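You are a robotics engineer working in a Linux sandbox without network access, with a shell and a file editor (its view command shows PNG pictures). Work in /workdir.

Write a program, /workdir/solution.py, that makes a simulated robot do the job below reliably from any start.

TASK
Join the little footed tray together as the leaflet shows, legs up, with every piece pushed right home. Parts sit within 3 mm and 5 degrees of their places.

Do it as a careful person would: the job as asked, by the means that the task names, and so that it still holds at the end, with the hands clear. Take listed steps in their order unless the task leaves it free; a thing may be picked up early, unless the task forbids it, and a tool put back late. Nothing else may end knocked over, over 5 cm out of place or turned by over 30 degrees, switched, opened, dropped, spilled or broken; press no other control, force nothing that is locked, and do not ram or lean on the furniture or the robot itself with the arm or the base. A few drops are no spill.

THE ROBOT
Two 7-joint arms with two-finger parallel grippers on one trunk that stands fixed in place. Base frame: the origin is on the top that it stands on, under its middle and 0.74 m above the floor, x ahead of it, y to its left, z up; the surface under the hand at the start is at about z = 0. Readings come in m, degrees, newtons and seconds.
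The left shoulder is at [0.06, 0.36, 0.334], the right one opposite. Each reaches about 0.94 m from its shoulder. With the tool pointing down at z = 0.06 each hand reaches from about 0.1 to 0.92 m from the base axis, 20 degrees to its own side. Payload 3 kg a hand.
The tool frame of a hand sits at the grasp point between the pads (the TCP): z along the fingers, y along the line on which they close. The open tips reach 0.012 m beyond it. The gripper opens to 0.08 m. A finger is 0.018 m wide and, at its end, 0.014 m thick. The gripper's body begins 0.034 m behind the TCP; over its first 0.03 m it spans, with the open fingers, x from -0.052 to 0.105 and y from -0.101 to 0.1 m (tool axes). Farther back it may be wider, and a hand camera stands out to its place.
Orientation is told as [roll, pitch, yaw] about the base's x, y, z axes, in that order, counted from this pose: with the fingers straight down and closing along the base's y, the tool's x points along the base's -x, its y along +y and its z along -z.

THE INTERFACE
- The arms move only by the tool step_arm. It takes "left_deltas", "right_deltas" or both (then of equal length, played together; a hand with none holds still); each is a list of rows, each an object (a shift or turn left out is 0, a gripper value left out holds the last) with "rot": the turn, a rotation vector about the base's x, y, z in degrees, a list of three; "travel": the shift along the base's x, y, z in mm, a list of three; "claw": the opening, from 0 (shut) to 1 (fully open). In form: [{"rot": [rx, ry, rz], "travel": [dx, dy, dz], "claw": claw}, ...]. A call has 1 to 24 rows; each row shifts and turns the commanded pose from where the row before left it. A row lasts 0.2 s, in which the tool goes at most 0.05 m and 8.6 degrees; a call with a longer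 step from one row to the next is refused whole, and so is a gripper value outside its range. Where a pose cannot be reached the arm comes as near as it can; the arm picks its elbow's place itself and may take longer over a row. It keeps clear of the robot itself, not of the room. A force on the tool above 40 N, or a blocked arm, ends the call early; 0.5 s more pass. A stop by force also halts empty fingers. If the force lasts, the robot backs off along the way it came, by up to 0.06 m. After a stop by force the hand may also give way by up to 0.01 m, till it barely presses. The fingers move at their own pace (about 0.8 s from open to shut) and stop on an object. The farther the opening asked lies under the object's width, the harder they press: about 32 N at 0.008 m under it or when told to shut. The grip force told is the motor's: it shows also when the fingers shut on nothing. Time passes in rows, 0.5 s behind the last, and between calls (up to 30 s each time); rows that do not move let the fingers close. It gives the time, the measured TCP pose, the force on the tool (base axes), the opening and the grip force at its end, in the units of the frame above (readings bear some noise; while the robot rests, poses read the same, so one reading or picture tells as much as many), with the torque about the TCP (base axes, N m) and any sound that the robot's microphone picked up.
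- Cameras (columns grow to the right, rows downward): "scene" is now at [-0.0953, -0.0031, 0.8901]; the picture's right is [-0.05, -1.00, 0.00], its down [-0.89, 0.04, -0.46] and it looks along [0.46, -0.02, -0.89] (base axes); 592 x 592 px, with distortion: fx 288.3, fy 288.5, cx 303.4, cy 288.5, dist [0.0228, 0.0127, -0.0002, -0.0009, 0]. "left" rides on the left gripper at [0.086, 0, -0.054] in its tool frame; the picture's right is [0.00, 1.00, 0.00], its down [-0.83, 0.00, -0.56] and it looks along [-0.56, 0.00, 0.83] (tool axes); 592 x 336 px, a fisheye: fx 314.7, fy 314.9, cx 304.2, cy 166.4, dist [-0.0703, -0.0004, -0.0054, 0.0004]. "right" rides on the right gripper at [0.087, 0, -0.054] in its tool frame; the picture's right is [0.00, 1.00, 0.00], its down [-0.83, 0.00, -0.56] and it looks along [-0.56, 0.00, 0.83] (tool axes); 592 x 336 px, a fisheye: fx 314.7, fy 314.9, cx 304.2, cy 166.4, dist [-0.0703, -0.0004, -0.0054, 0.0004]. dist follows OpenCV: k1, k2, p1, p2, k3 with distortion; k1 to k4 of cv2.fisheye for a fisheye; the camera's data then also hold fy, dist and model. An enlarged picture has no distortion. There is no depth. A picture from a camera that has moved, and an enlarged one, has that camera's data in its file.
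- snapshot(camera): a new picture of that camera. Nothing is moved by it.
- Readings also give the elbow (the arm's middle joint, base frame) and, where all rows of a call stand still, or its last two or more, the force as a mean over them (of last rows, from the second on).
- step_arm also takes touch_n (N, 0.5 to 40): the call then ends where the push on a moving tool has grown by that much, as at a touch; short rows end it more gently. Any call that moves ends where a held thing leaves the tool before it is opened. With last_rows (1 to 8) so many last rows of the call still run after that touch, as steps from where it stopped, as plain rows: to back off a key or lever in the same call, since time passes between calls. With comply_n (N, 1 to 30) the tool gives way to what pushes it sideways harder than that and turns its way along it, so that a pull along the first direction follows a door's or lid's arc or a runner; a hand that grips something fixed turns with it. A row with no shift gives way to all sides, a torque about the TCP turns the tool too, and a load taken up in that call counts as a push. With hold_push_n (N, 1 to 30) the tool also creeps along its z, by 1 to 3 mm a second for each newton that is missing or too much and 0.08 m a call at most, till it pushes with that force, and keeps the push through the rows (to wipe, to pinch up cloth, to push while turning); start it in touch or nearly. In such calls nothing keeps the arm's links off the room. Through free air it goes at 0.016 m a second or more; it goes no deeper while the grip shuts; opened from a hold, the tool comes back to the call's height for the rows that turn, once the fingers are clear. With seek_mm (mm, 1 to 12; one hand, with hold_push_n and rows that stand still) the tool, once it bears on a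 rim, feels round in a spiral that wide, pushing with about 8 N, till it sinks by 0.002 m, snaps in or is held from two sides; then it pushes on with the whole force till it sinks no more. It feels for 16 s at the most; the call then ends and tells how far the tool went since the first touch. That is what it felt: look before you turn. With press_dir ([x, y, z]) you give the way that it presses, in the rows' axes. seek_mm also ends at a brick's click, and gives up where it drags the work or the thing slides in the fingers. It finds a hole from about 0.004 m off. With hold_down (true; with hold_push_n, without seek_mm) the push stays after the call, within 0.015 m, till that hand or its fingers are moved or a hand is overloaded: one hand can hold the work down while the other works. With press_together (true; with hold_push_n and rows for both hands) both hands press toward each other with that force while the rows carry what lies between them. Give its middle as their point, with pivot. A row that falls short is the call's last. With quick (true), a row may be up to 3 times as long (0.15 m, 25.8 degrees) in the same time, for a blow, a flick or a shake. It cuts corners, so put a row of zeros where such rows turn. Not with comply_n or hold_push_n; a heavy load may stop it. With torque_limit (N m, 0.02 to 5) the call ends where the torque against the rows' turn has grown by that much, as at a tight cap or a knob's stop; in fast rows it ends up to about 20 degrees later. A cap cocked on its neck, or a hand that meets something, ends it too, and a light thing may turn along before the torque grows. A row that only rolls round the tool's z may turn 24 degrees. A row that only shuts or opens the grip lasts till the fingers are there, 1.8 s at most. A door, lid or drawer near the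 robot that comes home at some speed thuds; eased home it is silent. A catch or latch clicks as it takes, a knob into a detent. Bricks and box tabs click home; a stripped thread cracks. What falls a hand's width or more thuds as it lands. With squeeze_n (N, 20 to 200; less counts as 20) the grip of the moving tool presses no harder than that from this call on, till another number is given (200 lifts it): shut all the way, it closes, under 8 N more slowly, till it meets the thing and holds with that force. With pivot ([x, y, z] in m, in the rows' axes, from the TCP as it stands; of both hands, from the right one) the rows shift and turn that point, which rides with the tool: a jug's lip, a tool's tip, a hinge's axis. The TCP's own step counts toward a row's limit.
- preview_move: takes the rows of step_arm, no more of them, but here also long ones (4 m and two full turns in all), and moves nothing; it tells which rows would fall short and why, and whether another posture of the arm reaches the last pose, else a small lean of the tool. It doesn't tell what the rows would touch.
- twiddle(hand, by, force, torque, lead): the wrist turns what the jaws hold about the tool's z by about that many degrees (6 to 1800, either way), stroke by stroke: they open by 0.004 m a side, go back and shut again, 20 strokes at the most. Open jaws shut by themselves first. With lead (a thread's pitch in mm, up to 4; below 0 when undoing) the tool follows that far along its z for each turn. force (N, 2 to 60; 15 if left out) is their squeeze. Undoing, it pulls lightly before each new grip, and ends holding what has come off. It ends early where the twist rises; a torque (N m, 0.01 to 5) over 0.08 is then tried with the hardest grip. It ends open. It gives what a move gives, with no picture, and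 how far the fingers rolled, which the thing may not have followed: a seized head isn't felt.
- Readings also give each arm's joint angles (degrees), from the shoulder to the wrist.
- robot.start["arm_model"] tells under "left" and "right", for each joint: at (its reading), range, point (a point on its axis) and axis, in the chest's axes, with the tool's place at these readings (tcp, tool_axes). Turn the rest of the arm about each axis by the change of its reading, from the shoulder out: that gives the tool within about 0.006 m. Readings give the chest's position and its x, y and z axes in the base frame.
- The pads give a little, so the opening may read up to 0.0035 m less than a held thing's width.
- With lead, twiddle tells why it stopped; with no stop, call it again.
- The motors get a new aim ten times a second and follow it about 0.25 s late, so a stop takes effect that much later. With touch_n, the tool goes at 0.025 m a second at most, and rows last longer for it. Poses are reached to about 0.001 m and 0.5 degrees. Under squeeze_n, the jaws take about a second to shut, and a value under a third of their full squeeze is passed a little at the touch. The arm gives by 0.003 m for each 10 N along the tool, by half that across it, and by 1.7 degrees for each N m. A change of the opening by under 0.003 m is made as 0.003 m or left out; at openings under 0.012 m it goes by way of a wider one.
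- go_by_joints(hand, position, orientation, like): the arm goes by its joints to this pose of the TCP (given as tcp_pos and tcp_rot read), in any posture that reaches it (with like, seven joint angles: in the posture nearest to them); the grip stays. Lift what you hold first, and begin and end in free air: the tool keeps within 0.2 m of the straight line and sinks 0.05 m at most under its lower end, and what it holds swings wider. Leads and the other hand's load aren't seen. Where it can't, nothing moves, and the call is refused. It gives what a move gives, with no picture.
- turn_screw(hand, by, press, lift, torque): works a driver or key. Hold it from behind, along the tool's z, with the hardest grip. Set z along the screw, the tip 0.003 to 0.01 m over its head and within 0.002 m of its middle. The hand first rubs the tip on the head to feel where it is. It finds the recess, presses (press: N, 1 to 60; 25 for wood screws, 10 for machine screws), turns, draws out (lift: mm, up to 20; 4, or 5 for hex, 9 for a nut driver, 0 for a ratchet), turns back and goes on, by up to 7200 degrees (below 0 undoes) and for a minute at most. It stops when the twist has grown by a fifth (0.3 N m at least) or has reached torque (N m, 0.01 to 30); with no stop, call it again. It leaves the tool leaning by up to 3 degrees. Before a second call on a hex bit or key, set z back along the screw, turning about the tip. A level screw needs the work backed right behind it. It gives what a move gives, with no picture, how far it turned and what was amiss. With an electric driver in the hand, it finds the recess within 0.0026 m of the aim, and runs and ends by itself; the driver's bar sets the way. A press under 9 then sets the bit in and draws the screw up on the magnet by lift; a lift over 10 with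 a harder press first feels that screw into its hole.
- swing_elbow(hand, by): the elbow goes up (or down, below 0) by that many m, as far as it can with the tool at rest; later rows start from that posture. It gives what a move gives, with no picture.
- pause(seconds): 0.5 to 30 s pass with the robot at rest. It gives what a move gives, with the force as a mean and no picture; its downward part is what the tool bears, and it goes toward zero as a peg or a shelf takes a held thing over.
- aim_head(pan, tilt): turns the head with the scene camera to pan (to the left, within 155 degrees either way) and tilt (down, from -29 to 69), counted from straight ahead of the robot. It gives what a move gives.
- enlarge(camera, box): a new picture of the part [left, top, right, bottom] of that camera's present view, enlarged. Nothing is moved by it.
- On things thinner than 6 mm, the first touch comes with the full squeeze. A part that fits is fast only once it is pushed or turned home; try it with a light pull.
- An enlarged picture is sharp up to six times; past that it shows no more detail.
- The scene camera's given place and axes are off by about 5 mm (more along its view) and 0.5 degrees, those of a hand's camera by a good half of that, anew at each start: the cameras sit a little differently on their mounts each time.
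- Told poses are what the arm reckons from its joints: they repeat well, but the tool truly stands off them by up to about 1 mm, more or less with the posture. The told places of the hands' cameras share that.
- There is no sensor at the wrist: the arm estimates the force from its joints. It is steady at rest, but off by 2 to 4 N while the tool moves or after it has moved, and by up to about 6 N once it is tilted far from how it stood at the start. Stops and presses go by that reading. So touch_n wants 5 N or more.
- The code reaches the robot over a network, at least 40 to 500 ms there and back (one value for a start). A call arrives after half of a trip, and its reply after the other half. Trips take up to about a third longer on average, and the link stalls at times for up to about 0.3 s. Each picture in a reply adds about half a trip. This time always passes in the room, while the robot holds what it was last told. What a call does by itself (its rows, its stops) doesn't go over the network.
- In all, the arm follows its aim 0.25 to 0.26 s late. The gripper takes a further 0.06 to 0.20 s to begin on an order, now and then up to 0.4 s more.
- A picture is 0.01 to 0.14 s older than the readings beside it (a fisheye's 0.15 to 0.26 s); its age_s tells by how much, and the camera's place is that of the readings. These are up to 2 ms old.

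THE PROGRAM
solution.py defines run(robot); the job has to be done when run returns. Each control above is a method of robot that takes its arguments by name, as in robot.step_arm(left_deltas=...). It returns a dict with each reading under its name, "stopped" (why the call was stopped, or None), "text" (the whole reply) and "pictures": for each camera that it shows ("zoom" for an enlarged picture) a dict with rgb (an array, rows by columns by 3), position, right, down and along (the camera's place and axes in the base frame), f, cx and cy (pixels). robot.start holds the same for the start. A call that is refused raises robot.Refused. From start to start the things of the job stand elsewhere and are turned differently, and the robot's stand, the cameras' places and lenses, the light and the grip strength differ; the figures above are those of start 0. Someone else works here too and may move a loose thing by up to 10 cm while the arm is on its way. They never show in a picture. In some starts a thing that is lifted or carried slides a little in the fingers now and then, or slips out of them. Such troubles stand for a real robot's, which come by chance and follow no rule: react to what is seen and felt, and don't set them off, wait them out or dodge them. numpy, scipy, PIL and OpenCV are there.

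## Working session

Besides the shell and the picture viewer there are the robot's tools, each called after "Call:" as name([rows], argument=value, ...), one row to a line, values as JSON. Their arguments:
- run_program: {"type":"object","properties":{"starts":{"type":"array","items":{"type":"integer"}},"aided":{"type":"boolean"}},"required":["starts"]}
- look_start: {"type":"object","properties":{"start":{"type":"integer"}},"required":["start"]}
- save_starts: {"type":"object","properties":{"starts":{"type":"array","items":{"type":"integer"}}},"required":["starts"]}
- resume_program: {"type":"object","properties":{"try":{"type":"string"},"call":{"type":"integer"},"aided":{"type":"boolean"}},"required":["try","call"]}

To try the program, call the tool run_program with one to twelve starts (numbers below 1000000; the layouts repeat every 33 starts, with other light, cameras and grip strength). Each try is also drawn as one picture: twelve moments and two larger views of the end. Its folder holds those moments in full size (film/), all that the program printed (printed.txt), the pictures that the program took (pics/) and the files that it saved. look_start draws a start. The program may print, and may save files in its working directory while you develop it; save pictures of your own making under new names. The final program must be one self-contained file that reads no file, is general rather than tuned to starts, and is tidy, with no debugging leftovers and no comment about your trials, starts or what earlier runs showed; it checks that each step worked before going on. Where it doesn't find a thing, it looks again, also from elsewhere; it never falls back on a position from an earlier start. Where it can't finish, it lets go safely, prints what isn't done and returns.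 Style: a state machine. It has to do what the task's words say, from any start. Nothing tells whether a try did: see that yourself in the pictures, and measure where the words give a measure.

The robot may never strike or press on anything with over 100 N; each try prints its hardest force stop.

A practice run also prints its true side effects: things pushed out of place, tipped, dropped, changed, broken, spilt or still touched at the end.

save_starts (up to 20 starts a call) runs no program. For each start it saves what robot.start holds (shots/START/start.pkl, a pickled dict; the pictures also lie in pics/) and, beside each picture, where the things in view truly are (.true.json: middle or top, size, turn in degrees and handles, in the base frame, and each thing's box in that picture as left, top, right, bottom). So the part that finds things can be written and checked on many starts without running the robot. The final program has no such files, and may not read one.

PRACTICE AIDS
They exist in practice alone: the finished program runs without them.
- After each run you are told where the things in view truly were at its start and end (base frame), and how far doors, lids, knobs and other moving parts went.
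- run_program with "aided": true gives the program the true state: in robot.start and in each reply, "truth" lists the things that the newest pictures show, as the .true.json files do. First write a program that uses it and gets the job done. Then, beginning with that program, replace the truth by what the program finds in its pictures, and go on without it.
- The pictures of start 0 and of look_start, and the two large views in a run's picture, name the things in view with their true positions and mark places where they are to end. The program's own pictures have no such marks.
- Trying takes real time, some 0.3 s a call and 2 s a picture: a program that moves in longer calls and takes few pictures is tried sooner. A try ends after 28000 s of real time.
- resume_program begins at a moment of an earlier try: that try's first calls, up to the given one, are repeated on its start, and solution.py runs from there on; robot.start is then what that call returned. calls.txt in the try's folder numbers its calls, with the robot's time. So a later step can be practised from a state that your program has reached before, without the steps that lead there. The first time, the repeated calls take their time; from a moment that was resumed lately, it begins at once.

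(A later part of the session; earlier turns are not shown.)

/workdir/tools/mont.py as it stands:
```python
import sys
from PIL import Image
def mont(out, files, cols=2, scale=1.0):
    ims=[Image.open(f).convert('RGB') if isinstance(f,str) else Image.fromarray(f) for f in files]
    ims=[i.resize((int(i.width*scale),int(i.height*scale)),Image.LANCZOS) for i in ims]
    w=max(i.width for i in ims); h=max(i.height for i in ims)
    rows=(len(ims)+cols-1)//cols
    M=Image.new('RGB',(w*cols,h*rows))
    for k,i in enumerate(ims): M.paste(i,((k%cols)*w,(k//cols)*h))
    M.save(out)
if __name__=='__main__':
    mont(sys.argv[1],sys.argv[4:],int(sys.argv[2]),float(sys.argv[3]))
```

```bash
cd /workdir && cat src/g_states.py
```

```text
# ---------------------------------------------------------------------------------------------
# The job, as a state machine: each state does one step, checks it and returns the next state
# ---------------------------------------------------------------------------------------------

MAX_SETBACKS = 40
FAILURES = (Trouble, ValueError, IndexError, cv2.error)  # a step that did not work, or a fit that broke down
# How far a thing that stays level, any piece (x along it) and a held piece (tool axes) may be
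# off: most likely, and after a small push or slide.
LEVEL_DOUBTS = np.array([[0.8, 0.8, 0.6, 0.1, 0.1, 0.25], [5, 5, 0.8, 0.15, 0.15, 2.5]])
PIECE_DOUBTS = np.array([[0.8, 0.8, 0.7, 0.15, 0.1, 0.1], LOOSE_DOUBT])
GRIP_DOUBTS = np.array([[0.5, 0.4, 0.5, 0.1, 0.1, 0.1], [5, 0.5, 5, 0.5, 5, 0.5]])
# Where to aim, try after try, when a piece lands beside its joint: along and across the camera's view.
PROBES = ((0, 0), (1.3, 0), (-1.3, 0), (0, 0), (0, 1.3), (0, -1.3), (2.8, 0), (-2.8, 0),
          (1.5, 1.8), (-1.5, -1.8), (1.5, -1.8), (-1.5, 1.8))
HOVER = 220.0  # about how high the tool gets between a piece's stand and its seat
AHEAD = np.array([500.0, 0.0, 0.0])
SPOTS = [np.array([x, y, 20.0]) for x in (330, 620) for y in (-560, -280, 0, 280, 560)]


class Assembler:
    def __init__(self, robot):
        self.rig, self.bench = Rig(robot), Bench()
        self.job = self.seat = self.origin = None  # the piece in hand: its job, its seat, where it lay
        self.looks = self.misses = 0  # how much looking it has cost, and how often it missed its joint
        self.focus = AHEAD  # the spot to look at after a setback
        self.leads = None  # the spots still to be searched for a lost piece
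        self.inspected = None  # the news at the last look at the whole tray
        self.setbacks = 0

    def run(self):
        state = self.survey
        while state:
            try:
                state = state()
            except FAILURES as trouble:
                print(f'Setback: {trouble}.')
                self.setbacks += 1
                state = self.recover if self.setbacks < MAX_SETBACKS else self.finish

    # Getting about.

    def route(self, arm, start, goal):
        """Stops on the lowest clear way from one tool pose to another."""
        load = arm.held
        obstacles = [thing for thing in self.bench.obstacles(load) if thing is not TABLE]
        for height in np.arange(0 if load else SAFE_HEIGHT, PARK_HEIGHT + 60, 20):
            stops = [raised(start, height), raised(goal, height)]
            tools = np.array(stops[:1] + arm.way(stops[0], stops[1:], 30))
            if ((not load or clearance(load.shape, tools @ arm.grip, obstacles + [TABLE]) > LOAD_ROOM)
                    and clearance(fingers_shape(60), tools, obstacles) > TRAVEL_ROOM
                    and arm.room(tools, obstacles) > TRAVEL_ROOM):
                break
        else:
            stops = [raised(start, 330), raised(goal, 330)]
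        stops = [stop for before, stop in zip([start] + stops, stops + [goal]) if apart(before, stop).max() > 0.01]
        return stops or [goal]

    def travel(self, arm, goal, opening=None):
        arm.go(self.route(arm, arm.aim, goal), opening)

    def park(self, *arms):
        for arm in arms:
            if not arm.held and not arm.parked:
                stops = self.route(arm, arm.aim, arm.home)
                arm.go(stops if arm.reaches(stops) else [raised(arm.aim, PARK_HEIGHT)], FULL_OPENING)
                if arm.swivel > 15 or not arm.parked:
                    arm.straighten(arm.home)

    def can_go(self, arm, *stops):
        """Gets the other hand out of the way and tells whether this one reaches the stops."""
        self.park(self.rig.other(arm))
        return arm.reaches(self.route(arm, arm.aim, stops[0]) + list(stops[1:]))

    def can_do(self, job):
        tool, target = job.grasp.tool, job.target
        return self.can_go(job.arm, stand_off(tool), tool, raised(tool, HOVER), raised(target, HOVER), target)

    # Looking.

    def look_around(self, point, distance=420.0, count=3, arm=None):
        """Views of a point from several directions, by the hand that gets round it best, or else by the head."""
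        arms = sorted(self.rig.arms, key=lambda a: abs(np.linalg.norm((point - a.shoulder)[:2]) - 480))
        views = []
        for arm in [arm] if arm else arms:
            self.park(*[arm] * (arm.swivel > MAX_SWIVEL))
            for tool in self.bench.viewpoints(arm, point, distance, count):
                if self.can_go(arm, tool):
                    self.travel(arm, tool, FULL_OPENING)
                    views.append(self.rig.hand_view(arm))
            if views:
                return views
        self.park(*self.rig.arms)
        return [self.rig.scene_view(point, 260)]

    def find(self, name, shape, likely):
        """Hunts for a standing thing with the head's camera, and then spot by spot with the hands'."""
        def views():
            self.park(*self.rig.arms)
            yield self.rig.scene_view(likely, 450)
            yield self.rig.scene_view()
            for spot in sorted(SPOTS, key=lambda spot: np.linalg.norm(spot - likely)):
                yield from self.look_around(spot, 460, 1)

        thing = Thing(name, shape, np.eye(4))
        for view in views():
            if hunt([view], thing, self.bench.things(), likely, 750) > (SEEN if self.setbacks else CLEAR):
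                return thing
        raise Trouble(f'a {name} is not found')

    def tray_view(self):
        """The head camera's close view of the tray, aligned to it."""
        view = self.rig.scene_view(self.bench.panel.middle + 70 * Z, 190)
        error = CameraError(view.shot_error, (1.5, 1.5, 1.5, 0.02, 0.02, 0.1))
        refine([view], self.bench.tray(), self.bench.things(), [error], (2.5, 1.5, 0.8))
        return view

    def locate(self, views, things, doubts, frame=None):
        """Follows things; if the fit is not clear, hunts around for a better one. Tells whether they are seen."""
        first = things[0]
        quality = follow(views, things, self.bench.things(), doubts, frame)
        if quality < (CLEAR if first not in self.bench.tray()[1:] else FAINT):
            rival = Piece(first.kind, first.pose) if isinstance(first, Piece) else Thing('', merged(things), first.pose)
            if hunt(views, rival, self.bench.things(*things), first.middle, 160) > max(SEEN, quality + 0.08):
                move_together(things, rival.pose)
                return True
        return quality > FAINT

    def locate_standing(self, views, things):
        move_together(things, levelled(things[0].pose))
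        return self.locate(views, things, LEVEL_DOUBTS)

    def locate_piece(self, views, piece):
        return self.locate(views, [piece], PIECE_DOUBTS, piece.pose @ lengthwise(piece))

    def locate_held(self, views, arm, doubts):
        """Measures how the piece sits in the fingers, where it may have slid or swung."""
        piece = arm.held
        quality = follow(views, [piece], self.bench.things(), doubts, arm.pose)
        if quality < CLEAR:
            needed = max(SEEN, quality + 0.08)
            swings = [turn(Y, pitch) for pitch in (0, -15, 15, -30, 30, -50, 50, -75, 75)]
            swings += [turn(arm.grip[:3, :3] @ piece.kind.long_axis, roll) for roll in (-20, 20)]
            for swung, sink in itertools.product(swings, (0, 12)):
                rival = Piece(piece.kind, shift(z=-sink) @ arm.pose @ swung @ arm.grip)
                rival_quality = track(views, [rival], self.bench.things(piece), 1.5 * doubts[-1], arm.pose)
                if rival_quality > needed:
                    piece.pose, quality, needed = rival.pose, rival_quality, rival_quality
        arm.note_grip()
        return quality > FAINT

    def review(self, views, centre):
        """Checks each thing that the views show well, and hunts around the centre for lost pieces."""
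        bench = self.bench
        if exposure(views, bench.panel, bench.things()) > 0.7:
            self.locate_standing(views, bench.tray())
        for board, *stock in map(bench.stocked, bench.boards):
            if (exposure(views, board, bench.things()) > 0.7
                    and follow(views, [board], bench.things(), LEVEL_DOUBTS) < SEEN and stock):
                self.locate_standing(views, [board] + stock)
        for piece in bench.pieces:
            if not piece.lost and exposure(views, piece, bench.things()) > 0.6:
                piece.lost = not self.locate_piece(views, piece)
                bench.book(piece, HOME if piece.place is None else 2 * HOME)
        for piece in sorted(bench.lost(), key=lambda piece: -np.ptp(piece.shape.corners, axis=0).max()):
            rivals = [Piece(piece.kind, where) for where in [piece.pose] * 2 + bench.vacancies(piece.kind)]
            qualities = [hunt(views, rivals[0], bench.things(), centre, 260)]
            qualities += [follow(views, [rival], bench.things(), PIECE_DOUBTS, rival.pose @ lengthwise(rival))
                          for rival in rivals[1:]]
            qualities *= np.array([exposure(views, rival, bench.things()) > 0.5 for rival in rivals])
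            if max(qualities) > (SEEN + CLEAR) / 2:
                piece.pose, piece.lost = rivals[np.argmax(qualities)].pose, False
                bench.book(piece)

    def leads_to(self, piece):
        """Spots where a lost piece may lie: what the head's camera suggests, then all of the table."""
        spots = sorted(SPOTS, key=lambda spot: np.linalg.norm(spot - piece.middle))
        for spot in [piece.middle * [1, 1, 0]] + spots:
            self.park(*self.rig.arms)
            rival = Piece(piece.kind, piece.pose)
            if hunt([self.rig.scene_view(spot, 220)], rival, self.bench.things(), spot, 260) > SEEN:
                piece.pose = rival.pose
                yield piece.middle
        yield from spots

    def news(self):
        """What calls for a new look at the whole tray when it changes."""
        return self.bench.next_kind(), self.setbacks, self.rig.thuds

    # The states: finding out where things are.

    def survey(self):
        """Finds the leaflet's stand, the panel and the two boards."""
        rig, bench = self.rig, self.bench
        for arm in rig.arms:
            arm.go([raised(arm.aim, PARK_HEIGHT), arm.home], FULL_OPENING)
        leaflet = Thing('leaflet', LEAFLET, np.eye(4))
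        for point in (None, 0.4 * AHEAD):
            if not bench.leaflet and hunt([rig.scene_view(point, 400)], leaflet, [], 0.6 * AHEAD, 750) > SEEN:
                bench.leaflet = leaflet
        bench.panel = self.find('panel', PANEL, AHEAD)
        bench.boards.append(self.find('board', LOADED_BOARD, bench.panel.middle))
        bench.boards.append(self.find('board', LOADED_BOARD, 2 * bench.panel.middle - bench.boards[0].middle))
        return self.calibrate

    def calibrate(self):
        """Adjusts the cameras' mounts and the standing things to views from all cameras, and finds the pieces."""
        rig, bench = self.rig, self.bench
        self.park(*rig.arms)
        whole, views = rig.scene_view(), [rig.scene_view(bench.panel.middle, 480)]
        centres = [transform(board.pose, np.array([0, 35, 10])) for board in bench.boards]
        looks = [self.look_around(centre) for centre in centres]
        views += sum(looks, [])
        for arm in rig.arms:
            if not any(view.mount_error is arm.mount_error for view in views):
                views += self.look_around(bench.panel.middle, arm=arm)
        things = [bench.panel] + bench.boards
        adjust(views, things, bench.things(), [rig.scene_error] + [arm.mount_error for arm in rig.arms])
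        if min(agreement(views, [thing], bench.things()) for thing in things) < FAINT:
            raise Trouble('the pictures do not agree')
        if bench.leaflet:
            track([whole], [bench.leaflet], bench.things(), STANDING_DOUBT)
        for board in bench.boards:
            board.shape = BOARD
            bench.pieces += [Piece(kind, board.pose @ where) for kind in LEAFLET_ORDER for where in kind.shelf]
        for board, look, centre in zip(bench.boards, looks, centres):
            bench.pieces.append(Piece(RUNNER, board.pose @ RUNNER_REST, lost=True))
            self.review(look, centre)
        return self.choose

    def search(self):
        """Looks closely at the spot in doubt."""
        centre = self.focus * [1, 1, 0] + 20 * Z
        self.review(self.look_around(centre), centre)
        return self.choose

    def sweep(self):
        """Follows the next lead to a lost piece."""
        for self.focus in self.leads:
            return self.search
        return self.finish

    # The states: taking a piece.

    def choose(self):
        """Picks the next piece in the leaflet's order, and the hand and the grasp for it."""
        bench, arms = self.bench, self.rig.arms
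        kind = bench.next_kind()
        if self.setbacks < MAX_SETBACKS and bench.tray()[1:] and self.inspected != self.news():
            return self.inspect
        if self.setbacks >= MAX_SETBACKS or kind is None:
            return self.finish
        for piece in bench.lost(kind):
            self.leads = self.leads or self.leads_to(piece)
            return self.sweep
        self.leads = None
        self.park(*[arm for arm in arms if arm.swivel > MAX_SWIVEL])
        strays, pieces = bench.strays(), bench.loose(kind)
        others = [piece for piece in pieces if piece not in strays]
        for job in itertools.chain(bench.jobs(arms, strays), bench.jobs(arms, others)):
            if self.can_do(job):
                self.job = job
                return self.approach if job.grasp.hold else self.drag
        self.focus = pieces[0].middle
        raise Trouble(f'no hand can take a {kind.name}')

    def approach(self):
        """Stops short of the piece and looks where exactly it is."""
        arm, piece, grasp = self.job[:3]
        self.focus, expected = piece.middle, piece.pose
        piece.failures += 1
        self.travel(arm, stand_off(grasp.tool), FULL_OPENING)
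        piece.lost = not self.locate([self.rig.hand_view(arm)], [piece], LEVEL_DOUBTS)
        if piece.lost or (apart(expected @ lengthwise(piece), piece.pose @ lengthwise(piece)) > (2.5, 4)).any():
            self.focus = piece.middle
            raise Trouble(f'the {piece.name} is not where it was')
        self.job = self.job._replace(grasp=grasp._replace(tool=piece.pose @ inverse(expected) @ grasp.tool))
        return self.grasp

    def grasp(self):
        """Takes the piece and lifts it; one that already sticks in its joint is only set right and pressed home."""
        arm, piece, grasp = self.job[:3]
        arm.go([stand_off(grasp.tool)], grasp.opening)
        unladen = arm.load
        self.close_on(arm, piece, grasp)
        self.looks = self.misses = 0
        self.origin, self.seat = piece.pose, self.bench.joint_of(piece)
        if self.seat:
            arm.feel(self.hover_pose(self.height_left()), step=2.0, force=9)
            return self.press
        if arm.feel(shift(z=20) @ arm.aim, force=12) or arm.load - unladen > 4 + piece.failures / 2:
            if not arm.empty:
                arm.feel(self.origin @ inverse(arm.grip), step=4.0)
                self.let_go(arm)
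            raise Trouble(f'the {piece.name} does not come up freely')
        return self.carry

    def close_on(self, arm, piece, grasp):
        """Goes in from the stand-off and shuts the fingers, which square the piece up between them."""
        if arm.feel(grasp.tool) and apart(arm.pose, grasp.tool)[0] > 3:
            raise Trouble(f'the fingers met something on the way to the {piece.name}')
        arm.set_opening(0)
        if not -3.5 < arm.gap - grasp.hold.width < 6:
            arm.set_opening(grasp.opening)
            raise Trouble(f'the fingers missed the {piece.name}')
        arm.held, arm.hold = piece, grasp.hold
        arm.grip = squared(inverse(arm.pose) @ piece.pose, grasp.hold, arm.askew)
        piece.pose = arm.pose @ arm.grip

    def let_go(self, arm):
        arm.held = None
        arm.set_opening(arm.gap + 14)
        off, clear = retreat(arm.aim)
        arm.feel(off, force=15)
        arm.go([clear], FULL_OPENING)

    # The states: joining a piece.

    def hover_pose(self, height):
        """The tool's pose that holds the piece that high above its seat."""
        return self.bench.panel.pose @ shift(z=height) @ self.seat.goal @ inverse(self.job.arm.grip)

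    def leeway(self):
        """The shift by which a leg comes down outside its corner, to pass the aprons' ends."""
        outward = np.sign(self.seat.goal[:3, 3]) * [2.5, 2.5, 0] * (self.job.piece.kind is LEG)
        return shift(*self.bench.panel.pose[:3, :3] @ outward)

    def height_left(self):
        middle = self.job.piece.shape.middle
        return (self.job.piece.middle - transform(self.bench.panel.pose @ self.seat.goal, middle))[2]

    def carry(self):
        """Brings the held piece over a seat, or to whatever detour it needs."""
        arm, piece, place = self.job.arm, self.job.piece, self.job.place
        if piece.kind is not self.bench.next_kind() or self.looks > len(PROBES) + 4:
            return self.set_down
        for self.seat, _ in up_to(8, self.bench.placements(arm, piece, arm.grip, arm.gap, place, GRIP_SLACK)):
            hover = self.leeway() @ raised(self.hover_pose(piece.kind.entry + 20), SAFE_HEIGHT)
            if not arm.askew and self.can_go(arm, hover, self.hover_pose(0)):
                self.job = self.job._replace(place=self.seat.place)
                self.travel(arm, hover)
                return self.line_up
        return self.hand_over

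    def line_up(self):
        """Measures the held piece and the tray in one picture."""
        arm, piece = self.job.arm, self.job.piece
        self.focus, before = self.bench.panel.middle, self.hover_pose(0)
        self.looks += 1
        views = [self.rig.hand_view(arm)]
        if not self.locate_standing(views, self.bench.tray()):
            self.looks += 6
            raise Trouble('the tray is not where it was')
        if not self.locate_held(views + [self.tray_view()], arm, GRIP_DOUBTS):
            self.looks += 4
            raise Trouble(f'the {piece.name} is not in the fingers as it was')
        return self.carry if (apart(before, self.hover_pose(0)) > (4, 2.5)).any() else self.insert

    def insert(self):
        """Lowers the piece into its joint by feel."""
        arm, piece, entry = self.job.arm, self.job.piece, self.job.piece.kind.entry
        along, across = PROBES[self.misses % len(PROBES)]
        probe = shift(*turn(Z, heading(arm.pose[:3, :3] @ HAND_CAMERA_AXIS))[:3, :3] @ (along, across, 0))
        above, lined_up = (probe @ self.hover_pose(entry + height) for height in (12, 3))
        arm.go([self.leeway() @ raised(above, arm.aim[2, 3])])
        if not arm.feel(self.leeway() @ above):
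            arm.go([above, lined_up], step=5.0)
            lag = difference(piece.pose, lined_up @ arm.grip) * [1, 1, 0, 0, 0, 1]
            lined_up = displaced(lined_up @ arm.grip, 0.7 * lag) @ inverse(arm.grip)
            arm.play([lined_up], pressing=True)
            arm.feel(shift(z=-entry - 4.5) @ lined_up, step=2.0 if entry < 20 else 3.0, force=9)
        return self.press if self.height_left() < piece.kind.bite else self.withdraw

    def press(self):
        """Pushes the piece right home."""
        arm = self.job.arm
        if self.height_left() > 2.0:
            arm.feel(shift(z=-self.height_left() - 5) @ arm.aim, step=2.0, force=20)
        if self.height_left() > 2.5:
            return self.withdraw
        arm.play(line_between(arm.aim, shift(z=-3) @ arm.aim, 1.0), pressing=True)
        return self.release

    def withdraw(self):
        """Lifts a piece that did not go in, for another try."""
        arm, piece = self.job.arm, self.job.piece
        self.misses += 1
        arm.feel(raised(arm.aim, arm.pose[2, 3] + max(piece.kind.entry - self.height_left(), 0) + 8), force=15)
        if arm.empty:
            raise Trouble(f'the {piece.name} slipped out')
        return self.carry

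    def release(self):
        """Lets go, backs off and looks whether the piece sits right home, and the others still do."""
        arm, piece, bench = self.job.arm, self.job.piece, self.bench
        arm.play(line_between(arm.aim, arm.pose, 2.0), pressing=True)
        self.let_go(arm)
        self.focus, piece.pose, piece.place = bench.panel.middle, bench.panel.pose @ self.seat.goal, self.seat.place
        views = [self.rig.hand_view(arm)]
        seen = self.locate_standing(views, bench.tray())
        views.append(self.tray_view())
        piece.lost = not (seen and self.locate_piece(views, piece))
        bench.book(piece)
        if piece.place is None:
            raise Trouble(f'the {piece.name} does not look home')
        print(f'Joined a {piece.name}.')
        for other in bench.tray()[1:]:
            if exposure(views, other, bench.things()) > 0.45 and agreement(views, [other], bench.things()) < FAINT:
                raise Trouble(f'a joined {other.name} is not where it was')
        return self.choose

    # The states: detours and setbacks.

    def hand_over(self):
        """Passes the piece to the other hand, which takes it the way it has to go in."""
        giver, piece = self.job.arm, self.job.piece
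        taker = self.rig.other(giver)
        ways = [] if giver.askew else list(up_to(8, self.bench.handovers(giver, taker, piece, giver.grip, giver.gap)))
        sure = (way for way in ways if self.can_do(way.job))
        for where, (_, _, grasp, target, place) in itertools.chain(sure, ways):
            waiting = backed(grasp.tool, 90)
            if self.can_go(giver, where @ inverse(giver.grip)):
                self.travel(giver, where @ inverse(giver.grip))
                if self.can_go(taker, waiting, grasp.tool):
                    break
        else:
            return self.set_down
        self.looks += 3
        self.travel(taker, waiting, FULL_OPENING)
        views = [self.rig.hand_view(giver), self.rig.hand_view(taker)]
        if not self.locate_held(views, giver, GRIP_DOUBTS + [1, 1, 1, 3, 1, 1]):
            self.looks += 6
            raise Trouble(f'the {piece.name} is not in the fingers as it was')
        grasp = grasp._replace(tool=piece.pose @ inverse(where) @ grasp.tool)
        taker.go([backed(grasp.tool, 60)], grasp.opening)
        self.close_on(taker, piece, grasp)
        self.job = Job(taker, piece, grasp, target, place)
        self.let_go(giver)
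        self.park(giver)
        return self.carry

    def set_down(self):
        """Lays the held piece on a free spot, or else back where it was."""
        arm, piece = self.job.arm, self.job.piece
        self.setbacks += 1
        for tool in [*up_to(8, self.bench.free_spots(arm, piece, arm.grip, arm.gap)), self.origin @ inverse(arm.grip)]:
            above = shift(z=70) @ tool
            if arm.room([tool], self.bench.obstacles(piece)) > 0 and self.can_go(arm, above, tool):
                self.travel(arm, above)
                arm.feel(shift(z=-4) @ tool, step=4.0, force=6)
                self.let_go(arm)
                self.focus = piece.middle
                return self.search
        raise Trouble(f'there is no spot for the {piece.name}')

    def drag(self):
        """Makes room round a piece that the fingers cannot get at, by drawing a thing along under their tips."""
        arm, thing, grasp, target, _ = self.job
        self.setbacks += 1
        move = shift(*(target - grasp.tool)[:2, 3])
        self.travel(arm, raised(grasp.tool, SAFE_HEIGHT), 0)
        if not arm.feel(shift(z=10) @ grasp.tool) and arm.feel(shift(z=-6) @ grasp.tool, step=2.0, force=6):
            pressed = shift(z=-2) @ arm.aim
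            arm.play([pressed] * 2, pressing=True)
            arm.play(line_between(pressed, move @ pressed, 5.0), pressing=True, touch_n=14)
            move_together(self.bench.carried_by(thing), shift(*(arm.pose - pressed)[:2, 3]) @ thing.pose)
        arm.feel(raised(arm.aim, SAFE_HEIGHT), force=20)
        self.focus = thing.middle
        return self.search

    def recover(self):
        """After a setback: backs the empty hands off, and looks again."""
        self.leads = None
        self.rig.call('pause', seconds=1.0)
        for arm in self.rig.arms:
            if arm.held and arm.empty:
                self.focus, arm.held.lost, arm.held = arm.held.middle, True, None
            if not arm.held and arm.pose[2, 3] < 300:
                ways_out = backed(arm.aim, 50), shift(z=50) @ arm.aim
                arm.feel(max(ways_out, key=lambda tool: min(arm.room([tool], self.bench.obstacles()), 0)), force=20)
        if not self.bench.pieces:
            self.bench = Bench()
            return self.survey
        return self.step_aside if any(arm.held for arm in self.rig.arms) else self.search

    def step_aside(self):
        """Takes the held piece back over where it came from, or high up to unwind the arm, and looks for the tray."""
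        arm = self.job.arm
        self.looks += 2
        self.park(self.rig.other(arm))
        arm.feel(raised(arm.aim, SAFE_HEIGHT + 50), force=15)
        if arm.swivel > MAX_SWIVEL:
            arm.play(line_between(arm.aim, raised(arm.aim, PARK_HEIGHT), CARRY))
            arm.straighten(arm.perch(arm.polar(arm.aim)[1]))
        else:
            self.travel(arm, raised(self.job.grasp.tool, SAFE_HEIGHT + 50))
        self.locate_standing([self.rig.scene_view(self.bench.panel.middle, 300)], self.bench.tray())
        return self.carry

    def inspect(self):
        """Looks at the whole tray from three sides."""
        self.focus, joined = self.bench.panel.middle, len(self.bench.tray())
        self.review(self.look_around(self.focus + 50 * Z, 380), self.focus)
        self.setbacks += len(self.bench.tray()) < joined
        self.inspected = self.news()
        return self.choose

    def finish(self):
        """Lays down what is still held, takes the hands away and reports."""
        for arm in self.rig.arms:
            with suppress(*FAILURES):
                if arm.held:
                    self.set_down()
            with suppress(*FAILURES):
                if arm.held:
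                    arm.feel(shift(z=-arm.aim[2, 3]) @ arm.aim, force=6)
                    self.let_go(arm)
                self.park(arm)
        joined = Counter(piece.kind for piece in self.bench.pieces if piece.place is not None)
        missing = [f'{len(kind.places) - joined[kind]} x {kind.name}' for kind in LEAFLET_ORDER
                   if joined[kind] < len(kind.places)]
        print('Not joined: ' + ', '.join(missing) if missing else 'The tray is joined.')


def run(robot):
    Assembler(robot).run()
```

```bash
cd /workdir && cat t39.py; cat t38.py; cat tools/hand_harness.py; cat src/z_dev.py; ls runs | tail -20
```

```text
exec(open('/workdir/tools/dv.py').read())
import os,gc
rows=[]
if not os.path.exists('/tmp/elb.pkl'):
    for f in sorted(glob.glob('runs/02[5-9]*/log.pkl')+glob.glob('runs/03[0258]*/log.pkl')):
        L=ld(f)
        for e in L['pics']:
            for k,(T,gap,el,held,grip) in enumerate(e['arms']): rows.append((f[5:17],e['state'],k,T,el))
        del L; gc.collect()
    pickle.dump(rows,open('/tmp/elb.pkl','wb'))
rows=ld('/tmp/elb.pkl'); print(len(rows))
A=Assembler(FakeRobot(ld('shots/0/start.pkl')))
out=[];seen=set()
for f,st,k,T,el in rows:
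    key=(f,k,tuple(T[:3,3].round(-1)))
    if key in seen: continue
    seen.add(key)
    a=A.rig.arms[k]; w=a.wrist_frames(T); c=transform(w,WRIST_CENTRE); along=unit(c-a.shoulder)
    up=unit(Z-along*along[2]); side=np.cross(up,along)  # left of the arm
    d=el-a.shoulder; sw=np.degrees(np.arctan2(d@side,d@up))
    z=T[:3,2]; lev=unit(along*[1,1,0])
    out.append((sw*a.sign,np.degrees(np.arcsin(-z@side))*a.sign,np.degrees(np.arcsin(z@lev)),np.degrees(np.arctan2(-z@side,-z@up))*a.sign,lean(T),el[2],st=='hand_over',np.linalg.norm(c-a.shoulder),a.polar(T)[5]*a.sign))
o=np.array(out); pickle.dump(o,open('/tmp/elb2.pkl','wb'))
for lo,hi in ((0,5),(5,20),(20,35),(35,50),(50,60),(60,70),(70,80),(80,120)):
    m=(o[:,4]>=lo)&(o[:,4]<hi)
    if m.any(): print('lean',lo,hi,m.sum(),'swivel pct',np.percentile(o[m,0],[0,2,50,98,100]).round(),'elbow z min',o[m,5].min().round())
m=o[:,4]>40
print('swivel sideways outward rollabout lean elbowz ho stretch twist')
print(o[m][np.argsort(o[m][:,1])][::2].round().astype(int))
src=open('/workdir/t4.py').read().split("if __name__")[0]; exec(src)
for n in map(int,sys.argv[1:]):
    A=Assembler(FakeRobot(n)); A.bench=b=truth_bench(n); out=[]
    while b.next_kind() and b.loose(b.next_kind()):
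        j=next(b.jobs(A.rig.arms,b.loose(b.next_kind())),None)
        if not j: out.append('none'); break
        seat=next(b.placements(j.arm,j.piece,grip_of(j),j.grasp.hold.width,j.place),[None])[0]
        s=max(lift_strain(j.arm,np.array([j.grasp.tool,j.target])))
        tag='' if seat else 'DETOUR'
        lens=transform(inverse(grip_of(j)),HAND_CAMERA); d=np.linalg.norm(lens-np.clip(lens,*j.piece.shape.bounds))
        seat=seat or b.seats(j.piece.kind)[0]
        out.append('%s%s%.1f/%d%s'%(tag,j.arm.side[0],s,d,'!' if d<32 else ''))
        j.piece.place=seat.place; j.piece.pose=b.panel.pose@seat.goal
    print(n,' '.join(out),flush=True)

_MAX=24
def _setup(A):
    """test harness: takes pieces with odd grasps and passes them to the other hand"""
    G=globals(); plain=G.setdefault('_hes',hesitation); jobs=G.setdefault('_jobs',Bench.jobs)
    seed=int(abs(A.rig.scene_pose[:3,3]).sum()*1e4)%100000+int(A.rig.lenses['scene']['rgb'].sum()%1000)
    rng=np.random.default_rng(seed); tried=set()
    def forced(self,arms,pieces):
        due=[p for p in pieces if p.kind is self.next_kind() and not self.burdens(p)]
        step=len(self.tray())
        if due and step not in tried and rng.random()<(0.5 if step<5 else 0.5 if step<9 else 1):
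            tried.add(step)
            G['hesitation']=lambda piece: rng.uniform(0,2.5)
            ts=list(up_to(70,self.takings(arms,due))); ts.sort(key=lambda j:-lean(j.grasp.tool)/40+rng.uniform(0,1)); ts=ts[:25]
            G['hesitation']=plain
            for job in ts:
                for where,_ in up_to(1,self.handovers(job.arm,arms[job.arm is arms[0]],job.piece,grip_of(job),job.grasp.hold.width)):
                    DEV['force']=1
                    yield job._replace(target=where@inverse(grip_of(job)))
        if due: tried.add(step)
        DEV['force']=0
        yield from jobs(self,arms,pieces)
    Bench.jobs=forced
    carry=A.carry
    def c():
        if DEV.get('force'):
            DEV['force']=0; print('FORCED hand-over',A.job.piece.name,'lean %.0f'%lean(A.job.grasp.tool),A.job.grasp.hold.point); return A.hand_over
        return carry()
    A.carry=c
    ho=A.hand_over
    def h():
        r=ho()
        if r==A.carry and rng.random()<0.3: raise Trouble('test after hand-over, swivel %.0f'%A.job.arm.swivel)
        return r
    A.hand_over=h


# ======== development hooks (not part of the final program) ========
import pickle, time, traceback, builtins
np.set_printoptions(precision=1, suppress=True, linewidth=200)
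LOG = dict(pics=[], events=[])
DEV = {}
def _d(T):
    return '%s %s' % (T[:3, 3].round(1), Rotation.from_matrix(T[:3, :3]).as_euler('xyz', degrees=True).round(1))
def _world(A):
    b = A.bench
    return [(t.name, t.pose.copy(), getattr(t, 'place', None), getattr(t, 'lost', False), t.shape is LOADED_BOARD) for t in [b.panel, b.leaflet] + b.boards + b.pieces if t]
def _wrap(obj, name, after):
    f = getattr(obj, name)
    def g(*a, **k):
        r = f(*a, **k); after(r, *a, **k); return r
    setattr(obj, name, g)
def _hooks(A):
    rig = A.rig; G = globals(); n = [0]
    def pic(p, camera, box=None):
        LOG['pics'].append(dict(camera=camera, box=box, picture=p, state=DEV.get('state'), world=_world(A), mounts=[a.mount_error.copy() for a in rig.arms] + [rig.scene_error.copy()],
            arms=[(a.pose, a.gap, a.elbow, a.held and A.bench.pieces.index(a.held), a.grip) for a in rig.arms], truth=DEV.get('truth')))
        print('   pic', len(LOG['pics']) - 1, camera)
    _wrap(rig, 'picture', pic)
    def call(r, control, **k):
        n[0] += 1
        if r.get('truth'): DEV['truth'] = r['truth']
        if 'clock' in r: DEV['clock'] = r['clock']
        if control == 'step_arm':
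            a = rig.arms['right_deltas' in k]
            known = ('clock', 'left_', 'right_', 'chest', 'head')
            extra = [l for l in r['text'].split('\n') if l and not l.startswith(known) and 'joints allow a turn' not in l]
            if 'touch_n' in k or extra or DEV.get('state') in ('insert', 'grasp', 'drag'):
                print('    %s %s F%s gap %.1f j%s %s' % (a.side[0], _d(a.pose @ TOOL_DOWN), np.array(r[a.side + '_force']), a.gap, np.array(r[a.side + '_joint angles'])[:3].round().astype(int), ' | '.join(extra)[:170]))
            if DEV.get('state') == 'insert' and a.held: print('      off', difference(A.bench.panel.pose @ A.seat.goal, a.held.pose).round(2).tolist(), 'view', round(heading(a.pose[:3, :3] @ HAND_CAMERA_AXIS)))
            for l in extra:
                if 'leant' in l or 'heard' in l: DEV['notes'].append('%.0f %s' % (r['clock'], l))
        if control == 'go_by_joints': print('    straighten', k['hand'], r[k['hand'] + '_joint angles'], r['stopped'])
    _wrap(rig, 'call', call)
    for a in rig.arms:
        _wrap(a, 'reaches', lambda r, stops, a=a: r or print('   unreachable', a.side, [a.polar(s).round() for s in stops], a.strain(stops).round(2)))
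    _wrap(rig.robot, 'preview_move', lambda r, **k: 'fall short' in r['text'] and print('   preview:', r['text'][:200].replace('\n', ' | '))) if hasattr(rig.robot, 'preview_move') else 0
    tr = G['track']
    def track(views, things, scenery, doubt, frame=None):
        t = things[0]; f = shift(*t.middle) if frame is None else frame; p = t.pose
        q = tr(views, things, scenery, doubt, frame)
        if not DEV.get('hunting'): print('   track', t.name, len(things), 'q %.2f' % q, difference(np.eye(4), inverse(f) @ t.pose @ inverse(p) @ f), 'sd', doubt[0])
        return q
    G['track'] = track
    hu = G['hunt']
    def hunt(views, thing, *a, **k):
        DEV['hunting'] = 1; t0 = time.time(); q = hu(views, thing, *a, **k); DEV['hunting'] = 0
        print('   hunt', thing.name, 'q %.2f' % q, _d(thing.pose @ lengthwise(thing)), '%.1fs' % (time.time() - t0)); return q
    G['hunt'] = hunt
    _wrap(A, 'calibrate', lambda r, *a: print('   mounts', [np.round(m, 2).tolist() for m in [x.mount_error for x in rig.arms] + [rig.scene_error]]))
    def mis(r, piece):
        if np.abs(r[1]).max() < 15: print('   misfit', piece.name, 'xy %.1f z %.1f..%.1f' % (np.linalg.norm(r[1][:, :2], axis=1).max(), r[1][:, 2].min(), r[1][:, 2].max()))
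    _wrap(Bench, 'misfit', lambda r, b, piece: mis(r, piece))
    _wrap(A, 'insert', lambda r: print('   height left %.1f' % A.height_left()))
    for name in STATES:
        def mk(name, f):
            def g(*a):
                DEV['state'] = name; j = A.job
                print('[%s] t=%.0f cpu=%.0f' % (name, DEV.get('clock', 0), time.process_time() - DEV['t0']), ('%s %s cost %.2f open %d place %s' % (j.arm.side, j.piece.name, j.grasp.cost, j.grasp.opening, j.place)) if name in ('approach', 'drag') else '')
                if DEV.get('stop') and DEV['stop'](A, name): return None
                try: return f(*a)
                except (ValueError, IndexError, cv2.error): print(traceback.format_exc()); raise
            return g
        if hasattr(A, name): setattr(A, name, mk(name, getattr(A, name)))
STATES = 'survey calibrate sweep press withdraw step_aside drag search choose approach grasp carry line_up insert release hand_over set_down recover inspect finish find_tray nudge'.split()
def run(robot):
    DEV.clear(); DEV['notes'] = []; DEV['t0'] = time.process_time(); LOG['pics'].clear()
    out = open('log.txt', 'w'); tail = []
    def pr(*a, **k):
        s = ' '.join(str(x) for x in a); out.write(s + '\n'); out.flush()
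        if s.startswith(('Setback', 'Not', 'The tray', 'Traceback')): tail.append(s)
    globals()['print'] = pr
    globals()['MAX_SETBACKS'] = globals().get('_MAX', 6)
    A = Assembler(robot); _hooks(A); globals().get('_setup', lambda A: 0)(A)
    try:
        A.run()
    except Exception:
        pr(traceback.format_exc())
    LOG['world'] = _world(A); LOG['start'] = dict(robot.start)
    pickle.dump(LOG, open('log.pkl', 'wb'))
    builtins.print('\n'.join([t[:90] if t[0] == 'S' else t for t in tail[:4] + tail[4:][-2:]] + DEV['notes'][:3]))
031_start104
031_start105
031_start106
031_start107
031_start108
031_start109
031_start123
032_start106
033_start106
034_start105
035_start64
035_start65
035_start71
035_start72
036_start106
037_start106
038_start73
038_start75
038_start80
038_start90
```

```bash
cd /workdir && python t39.py 2>&1 | tail -90; grep -n "leant" runs/038_start80/log.txt | head -20
```

```text
 [ -17   11  -43   15   45  602    0  462   20]
 [  -2   11   43   14   45  656    1  345 -103]
 [  20   11  -43   16   45  543    0  572   23]
 [   1   12   43   14   45  640    1  409 -104]
 [   0   12   42   15   45  641    1  402  -90]
 [   3   16   64   56   70  635    1  386  -18]
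 [  29   19   39   26   45  565    1  452  -24]
 [   8   20   68   81   82  609    0  465  -22]
 [  -2   22   37   24   45  650    1  406 -116]
 [   3   22   39   25   47  660    1  274 -128]
 [  -5   23   51   28   60  658    1  334  -21]
 [  -2   25   42   32   52  650    1  384  -27]
 [  -2   25   42   32   52  650    1  383  -27]
 [  33   26   35   33   47  593    1  341 -135]
 [  -1   27   47   40   60  650    1  374  -27]
 [  21   29  -61   69   90  364    0  691   47]
 [  -1   29   52   47   68  654    1  375  -26]
 [  -1   29   60   74   82  654    1  357  -26]
 [   9   32   54   73   75  628    1  393  -29]
 [   7   32  -28   43   45  611    1  557  -14]
 [   1   33  -29   37   46  538    0  583   45]
 [  -4   34   30   37   48  656    1  357   26]
 [  22   35  -24   41   45  594    1  503  -19]
 [   1   36  -23   45   45  645    1  468  -15]
 [   6   36  -23   42   45  639    1  427  -14]
 [  -4   37  -22   46   45  658    1  388  -38]
 [  17   38  -21   43   45  603    1  503  -13]
 [   1   38  -20   45   45  618    1  539  -12]
 [  -6   38  -20   43   45  616    1  505  -11]
 [   9   38  -20   43   45  611    1  503  -12]
 [  54   39  -19   44   45  521    1  424   -8]
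 [   3   39  -19   44   45  642    1  428   -8]
 [  12   39  -18   44   45  636    1  424   -7]
 [   4   39  -14   45   43  626    1  531   85]
 [  30   40   16   44   45  585    0  357  -54]
 [   2   41  -15   44   45  641    1  423  -17]
 [   1   41  -15   47   45  623    1  534   -5]
 [   2   41  -15   45   45  641    1  422  -17]
 [  -8   42   44   79   75  625    1  365  -36]
 [  17   43  -10   44   45  595    1  497  -89]
 [  33   44    9   44   45  537    1  559   24]
 [  21   44    8   45   45  571    0  483  -66]
 [  89   44   45   88   82  320    1  361  -36]
 [  12   45    5   45   45  596    1  554 -161]
 [   3   45    2   45   45  614    0  414  109]
 [  -1   45    3   45   45  656    1  340   38]
 [  34   45    2   45   45  558    1  521   16]
 [   9   45    0   45   45  619    0  378  107]
 [  -1   47   -1   47   47  644    1  450 -152]
 [  23   48    0   48   48  576    1  520   27]
 [ -30   49  -13   51   52  571    1  500   91]
 [  -1   49  -13   52   53  602    1  502   91]
 [  83   53   36   86   82  352    1  418  -43]
 [  19   54   -8   55   55  505    0  593  -84]
 [  10   55  -15   58   60  586    1  505   92]
 [  72   56   24   68   67  410    1  375  -49]
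 [   8   56  -26   68   70  610    1  463   87]
 [  -2   57   32   86   83  578    1  492  -47]
 [  13   58    1   58   58  568    0  484  112]
 [  12   60  -25   75   75  588    1  536   86]
 [  -9   61  -17   70   68  620    1  514   93]
 [  -2   64   13   66   68  655    1  342  -56]
 [  15   64    3   65   64  558    0  489  -70]
 [   3   64   21   74   75  620    1  442  -54]
 [  11   65   20   77   75  595    1  442  -55]
 [   0   65   10   67   68  655    1  338  -58]
 [  16   66  -18   73   75  548    1  548  -88]
 [  -2   68  -21   80   83  570    1  517   92]
 [  60   68    2   69   69  426    0  492  -70]
 [  12   70   20   90   87  592    1  443  -54]
 [  40   70   15   81   77  492    0  472  121]
 [  78   71  -18   79   83  343    1  517  -85]
 [  77   71  -17   79   83  348    1  514  -85]
 [  -1   71   10   75   75  629    1  419  -61]
 [   2   72   10   75   75  629    1  418  -61]
 [   4   72   -7   72   74  603    0  356  110]
 [   5   73    5   76   74  615    0  346  119]
 [   7   73    8   75   75  627    1  416  -63]
 [   8   74   -7   74   75  534    0  506  104]
 [  18   74   -7   75   76  549    0  520  -78]
 [  -2   75    2   76   75  582    0  406  114]
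 [  10   75    1   76   75  565    0  463  111]
 [   8   75    3   77   76  547    0  500  111]
 [  37   76    5   79   77  491    0  467  114]
 [   8   77    2   79   77  603    0  363  116]
 [  20   78  -10   83   82  559    1  563  -80]
 [   3   79    8   83   83  619    1  418  -62]
 [  -1   81   -4   82   82  636    1  413  -70]
 [  -1   82   -3   82   83  632    1  341  -66]
 [  10   89   -1   90   90  543    0  471   21]]
847:    r [575.7 -80.4 298.9] [ 10.  -73.3  43.7] F[-1.4  2.4  1.3] gap 80.0 j[16  0  8] the left forearm leant on something, up to 4 N
852:    r [542.3  50.8 278.7] [  3.1 -82.2  62.1] F[-2.   0.4  3.7] gap 47.0 j[22 10 13] the left forearm leant on something, up to 7 N
900:    l [554.5  76.9 185.6] [   1.6  -82.6 -116.7] F[ 0.1  1.3 -1. ] gap 26.2 j[-55  84  75] the left forearm leant on something, up to 25 N
901:    l [553.7  75.9 184.7] [   1.4  -82.5 -116.5] F[ 0.5  1.5 -1.3] gap 26.2 j[-55  84  75] the left forearm leant on something, up to 24 N
902:    r [574.5 -79.7 302.4] [  8.9 -73.3  44.7] F[-1.4  1.8  2.7] gap 80.0 j[14  0 10] the left forearm leant on something, up to 24 N
903:    r [528.7  23.5 287.5] [ -1.8 -82.7  66.6] F[-0.7  1.3  4.4] gap 80.0 j[18  6 14] the left forearm leant on something, up to 24 N
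908:    r [540.2  51.7 284.6] [ -3.6 -82.3  67.3] F[-2.1  1.2  3.1] gap 47.0 j[20 10 16] the left forearm leant on something, up to 24 N
909:    r [567.  105.3 276.9] [ -3.6 -82.3  67.3] F[-2.3  0.4  1.4] gap 47.0 j[23 18 16] the left forearm leant on something, up to 24 N
910:    r [567.1 104.8 276.8] [ -3.5 -82.4  67.2] F[-2.1  1.2  2.8] gap 27.0 j[23 18 16] the left forearm leant on something, up to 24 N
911:    l [553.   74.5 184.6] [   2.2  -82.4 -117.5] F[ 0.5  1.5 -1.2] gap 40.3 j[-55  84  75] the left forearm leant on something, up to 24 N
912:    l [567.3 105.8 188.6] [   1.9  -82.4 -117.1] F[-0.5  0.9 -1.7] gap 40.3 j[-57  84  75] the left forearm leant on something, up to 21 N
913:    l [579.8 134.  206.9] [   1.7  -82.4 -117. ] F[-1.6  0.9 -3.1] gap 80.0 j[-59  83  76] the left forearm leant on something, up to 14 N
```

```bash
cd /workdir && cat tools/dv.py; cat t19.py; grep -c leant runs/0[23]*/log.txt | grep -v ":0"
```

```text
# offline helpers: load the program's pieces and draw fits
import glob,pickle,sys,json,time
sys.path.insert(0,'/workdir/tools')
from mont import mont
exec(compile(''.join(open(f).read() for f in sorted(glob.glob('/workdir/src/[a-y]_*.py'))),'main','exec'))
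np.set_printoptions(precision=2,suppress=True,linewidth=160)
def draw(view,things,scenery=(),scale=1):
    im=np.clip(view.image[...,:3],0,255).astype(np.uint8).copy()
    if scale!=1: im=cv2.resize(im,None,fx=scale,fy=scale,interpolation=cv2.INTER_CUBIC)
    for e in visible_edges([view],list(things),list(scenery)):
        e.scan(3); m=e.likelihoods(np.zeros(len(e.points)),1.1).max(1)
        for u,k in zip(e.pixels,m):
            u=(u+.5)*scale-.5
            cv2.circle(im,(int(u[0]*16),int(u[1]*16)),16,(0,255,0) if k>.4 else (255,255,0) if k>.15 else (0,120,255),-1,cv2.LINE_AA,4)
    return im
def desc(T):
    return '%s rpy %s'%(T[:3,3].round(1),Rotation.from_matrix(T[:3,:3]).as_euler('xyz',degrees=True).round(2))
def ld(f): return pickle.load(open(f,'rb'))
def pic(f): return list(ld(f)['pictures'].values())[0]
def tool_of(s,h): return pose(np.array(s[h+'_tcp_pos'])*1000,Rotation.from_euler('xyz',s[h+'_tcp_rot'],degrees=True).as_matrix())@TOOL_DOWN
KINDS={k.name:k for k in LEAFLET_ORDER}
class FakeRobot:
    class Refused(Exception): pass
    def __init__(s,start): s.start=start if "pictures" in start else dict(start,pictures=ld("/workdir/shots/0/start.pkl")["pictures"])
_logs={}
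def log_of(run):
    f=(glob.glob('/workdir/runs/%s/log.pkl'%run) or glob.glob('/workdir/runs/%s*/log.pkl'%run))[0]
    if f not in _logs: _logs[f]=ld(f)
    return _logs[f]
def bench_of(world):
    b=Bench()
    for name,T,place,lost,loaded in world:
        if name=='panel': b.panel=Thing(name,PANEL,T.copy())
        elif name=='leaflet': b.leaflet=Thing(name,LEAFLET,T.copy())
        elif name=='board': b.boards.append(Thing(name,LOADED_BOARD if loaded else BOARD,T.copy()))
        else:
            p=Piece(KINDS[name],T.copy()); p.place=place; p.lost=lost; b.pieces.append(p)
    return b
def restore(run,i,wi=None,A=None):
    """Assembler and view as they were at picture i (world and mounts as at picture wi)"""
    L=log_of(run); e=L['pics'][i]; w=L['pics'][i if wi is None else wi]
    if A is None:
        A=Assembler(FakeRobot(L['start'])); A.bench=bench_of(w['world'])
        for m,x in zip([a.mount_error for a in A.rig.arms]+[A.rig.scene_error],w['mounts']): m[:]=x
    for a,(T,gap,el,held,grip) in zip(A.rig.arms,e['arms']):
        a.pose=a.aim=T; a.gap=gap; a.elbow=el; a.held=A.bench.pieces[held] if grip is not None and held is not None else None; a.grip=grip
    A.rig.picture=lambda *a:e["picture"]; A.rig.call=lambda *a,**k:None
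    v=A.rig.scene_view() if e['camera']=='scene' else A.rig.hand_view(A.rig.arms[e["camera"]=="right"])
    return A,v
def show(run,ids,after=0,cols=2,scale=1,out='/workdir/view/a.png',dots=True):
    ims=[]
    for i in ids:
        A,v=restore(run,i,min(i+after,len(log_of(run)['pics'])-1)); ims.append(draw(v,A.bench.things() if dots and A.bench.things() else [TABLE],scale=scale))
    mont(out,ims,cols,1)
src=open('/workdir/t4.py').read().split("if __name__")[0]; exec(src)
for n in map(int,sys.argv[1:]):
    A=Assembler(FakeRobot(n)); A.bench=b=truth_bench(n); out=[]
    while b.next_kind() and b.loose(b.next_kind()):
        j=next(b.jobs(A.rig.arms,b.loose(b.next_kind())),None)
        if not j: out.append('none'); break
        seat=next(b.placements(j.arm,j.piece,grip_of(j),j.grasp.hold.width,j.place),[None])[0]
        s=max(lift_strain(j.arm,np.array([j.grasp.tool,j.target])))
        tag='' if seat else 'DETOUR'
        seat=seat or b.seats(j.piece.kind)[0]
        out.append('%s%s%.1f'%(tag,j.arm.side[0],s))
        j.piece.place=seat.place; j.piece.pose=b.panel.pose@seat.goal
    print(n,' '.join(out),flush=True)
runs/022_start24/log.txt:1
runs/028_start41/log.txt:2
runs/038_start80/log.txt:12
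```

```bash
cd /workdir && grep -n -B6 "leant" runs/028_start41/log.txt | cut -c1-200 | head -40; grep -n -B4 "leant" runs/022_start24/log.txt | cut -c1-200 | head; cat tools/ed.py; sed -n 835,856p runs/038_start80/log.txt | cut -c1-170;  sed -n 890,903p runs/038_start80/log.txt | cut -c1-170
```

```text
707-    r [455.   21.3 108.9] [ 1.2 75.5 87. ] F[-2.1 -1.   7.4] gap 15.0 j[53 63  7] 
708-      off [-0.41, 0.04, 0.51, -0.37, 0.19, -0.11] view -95
709-   height left 0.5
710-[press] t=760 cpu=83 
711-[release] t=762 cpu=83 
712-    r [457.6  56.6 116.6] [ 1.  75.6 86.8] F[-0.2 -1.3  0.3] gap 29.0 j[56 73  5] 
713:    r [458.7  70.  120.8] [ 1.3 75.1 86.9] F[-1.7 -1.6 -0.9] gap 79.8 j[59 82  2] right hand out of reach, approached as far as the arm can: row 1 (row 1: the arm is stretched; short by 0.008 m an
714-Setback: the right arm was stopped: stopped in row 2 (right hand): the arm was blocked (upper arm on something outside); the commanded pose is now the measured one.
715-[recover] t=768 cpu=83 
716:    r [458.7  71.4 122.5] [ 0.9 74.9 86.6] F[-1.4 -1.   0.4] gap 79.8 j[59 84  2] right hand out of reach, approached as far as the arm can: row 1 (row 1: the arm is stretched; short by 0.009 m an
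247-   track short apron 1 q 0.78 [ 2.7 -0.1  2.1 -0.5 -0.7  0. ] sd 3.0
248-   misfit short apron xy 0.0 z 0.2..0.2
249-Joined a short apron.
250-[choose] t=316 cpu=24 
251:    l [383.6 270.3 246.9] [ 3.3 -9.1 17.8] F[-0.3  0.2 -1.5] gap 79.9 j[-44 -73  66] left hand out of reach, approached as far as the arm can: row 9 (row 9: the arm would meet the robot's body; sh
def edit(p):
    global s,path
    path='/workdir/src/'+p; s=open(path).read()
def rep(a,b,n=1):
    global s
    assert s.count(a)==n,(s.count(a),a); s=s.replace(a,b); open(path,'w').write(s)
def between(a,b,new):
    global s
    i=s.index(a); j=s.index(b,i); s=s[:i]+new+s[j:]; open(path,'w').write(s)
[choose] t=801 cpu=66 
[approach] t=814 cpu=67 left stretcher cost 0.35 open 46 place None
   pic 97 left
   track stretcher 1 q 0.85 [ 0.6  0.2  0.4  0.  -0.   0.1] sd 0.8
   track stretcher 1 q 0.85 [ 0.7  0.2  0.4 -0.   0.   0.1] sd 5.0
[grasp] t=822 cpu=67 
    l [705.2 321.9 154.9] [-0.1 30.  50.2] F[-0.8  0.   0.7] gap 46.6 j[-20  43  22] 
    l [657.5 263.5  24.9] [-0.1 30.  50.2] F[ 0.5 -1.1  0.5] gap 46.6 j[-17  49  23] 
    l [657.6 263.6  25.2] [-0.1 30.  50.6] F[ 0.8 -1.3  0.4] gap 27.0 j[-17  49  23] 
    l [657.2 263.7  45.4] [-0.1 30.  50.6] F[-0.7 -0.1 -3. ] gap 27.0 j[-17  46  23] 
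FORCED hand-over stretcher lean 30 [-50.    0.    5.2]
[hand_over] t=832 cpu=67 
    r [575.7 -80.4 298.9] [ 10.  -73.3  43.7] F[-1.4  2.4  1.3] gap 80.0 j[16  0  8] the left forearm leant on something, up to 4 N
   pic 98 left
   pic 99 right
   track stretcher 1 q 0.85 [ 0.1  0.2 -0.3  0.3 -0.4 -0.1] sd 1.5
   track stretcher 1 q 0.85 [ 0.1  0.2 -0.3  0.3 -0.4 -0. ] sd 6.0
    r [542.3  50.8 278.7] [  3.1 -82.2  62.1] F[-2.   0.4  3.7] gap 47.0 j[22 10 13] the left forearm leant on something, up to 7 N
    r [567.2 104.7 271.3] [  3.  -82.2  62.2] F[-2.1  1.   3.4] gap 47.0 j[25 19 14] 
    l [568.2 107.1 192.2] [   0.1  -82.5 -115. ] F[-1.   2.4 -1.6] gap 41.0 j[-57  83  75] 
    straighten left [-59.8, -23.4, 1.6, 129.8, 0.6, 73.6, -0.3] None
[carry] t=874 cpu=69 
   pic 104 left
   track stretcher 1 q 0.68 [ 0.4  0.1  0.3 -0.   0.   0.1] sd 0.8
   track stretcher 1 q 0.69 [ 0.4  0.2  0.4 -0.   0.   0.1] sd 5.0
[grasp] t=920 cpu=71 
    l [ 253.6 -112.5  154.2] [-0.1 29.7 48.2] F[ 0.9  0.3 -0.1] gap 47.0 j[ 5 17 58] 
    l [ 204.9 -168.    27.4] [-0.2 29.8 48.1] F[ 1.6 -0.1  0.8] gap 47.0 j[30 42 41] 
    l [ 204.7 -168.    27.4] [-0.1 29.8 48.1] F[1.7 0.  0.7] gap 26.2 j[30 42 41] 
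    l [ 204.4 -168.    46.7] [-0.1 29.8 48.2] F[ 0.9 -0.1 -2.1] gap 26.2 j[29 38 42] 
FORCED hand-over stretcher lean 30 [-60.    0.    5.2]
[hand_over] t=931 cpu=71 
    l [554.5  76.9 185.6] [   1.6  -82.6 -116.7] F[ 0.1  1.3 -1. ] gap 26.2 j[-55  84  75] the left forearm leant on something, up to 25 N
    l [553.7  75.9 184.7] [   1.4  -82.5 -116.5] F[ 0.5  1.5 -1.3] gap 26.2 j[-55  84  75] the left forearm leant on something, up to 24 N
    r [574.5 -79.7 302.4] [  8.9 -73.3  44.7] F[-1.4  1.8  2.7] gap 80.0 j[14  0 10] the left forearm leant on something, up to 24 N
    r [528.7  23.5 287.5] [ -1.8 -82.7  66.6] F[-0.7  1.3  4.4] gap 80.0 j[18  6 14] the left forearm leant on something, up to 24 N
```

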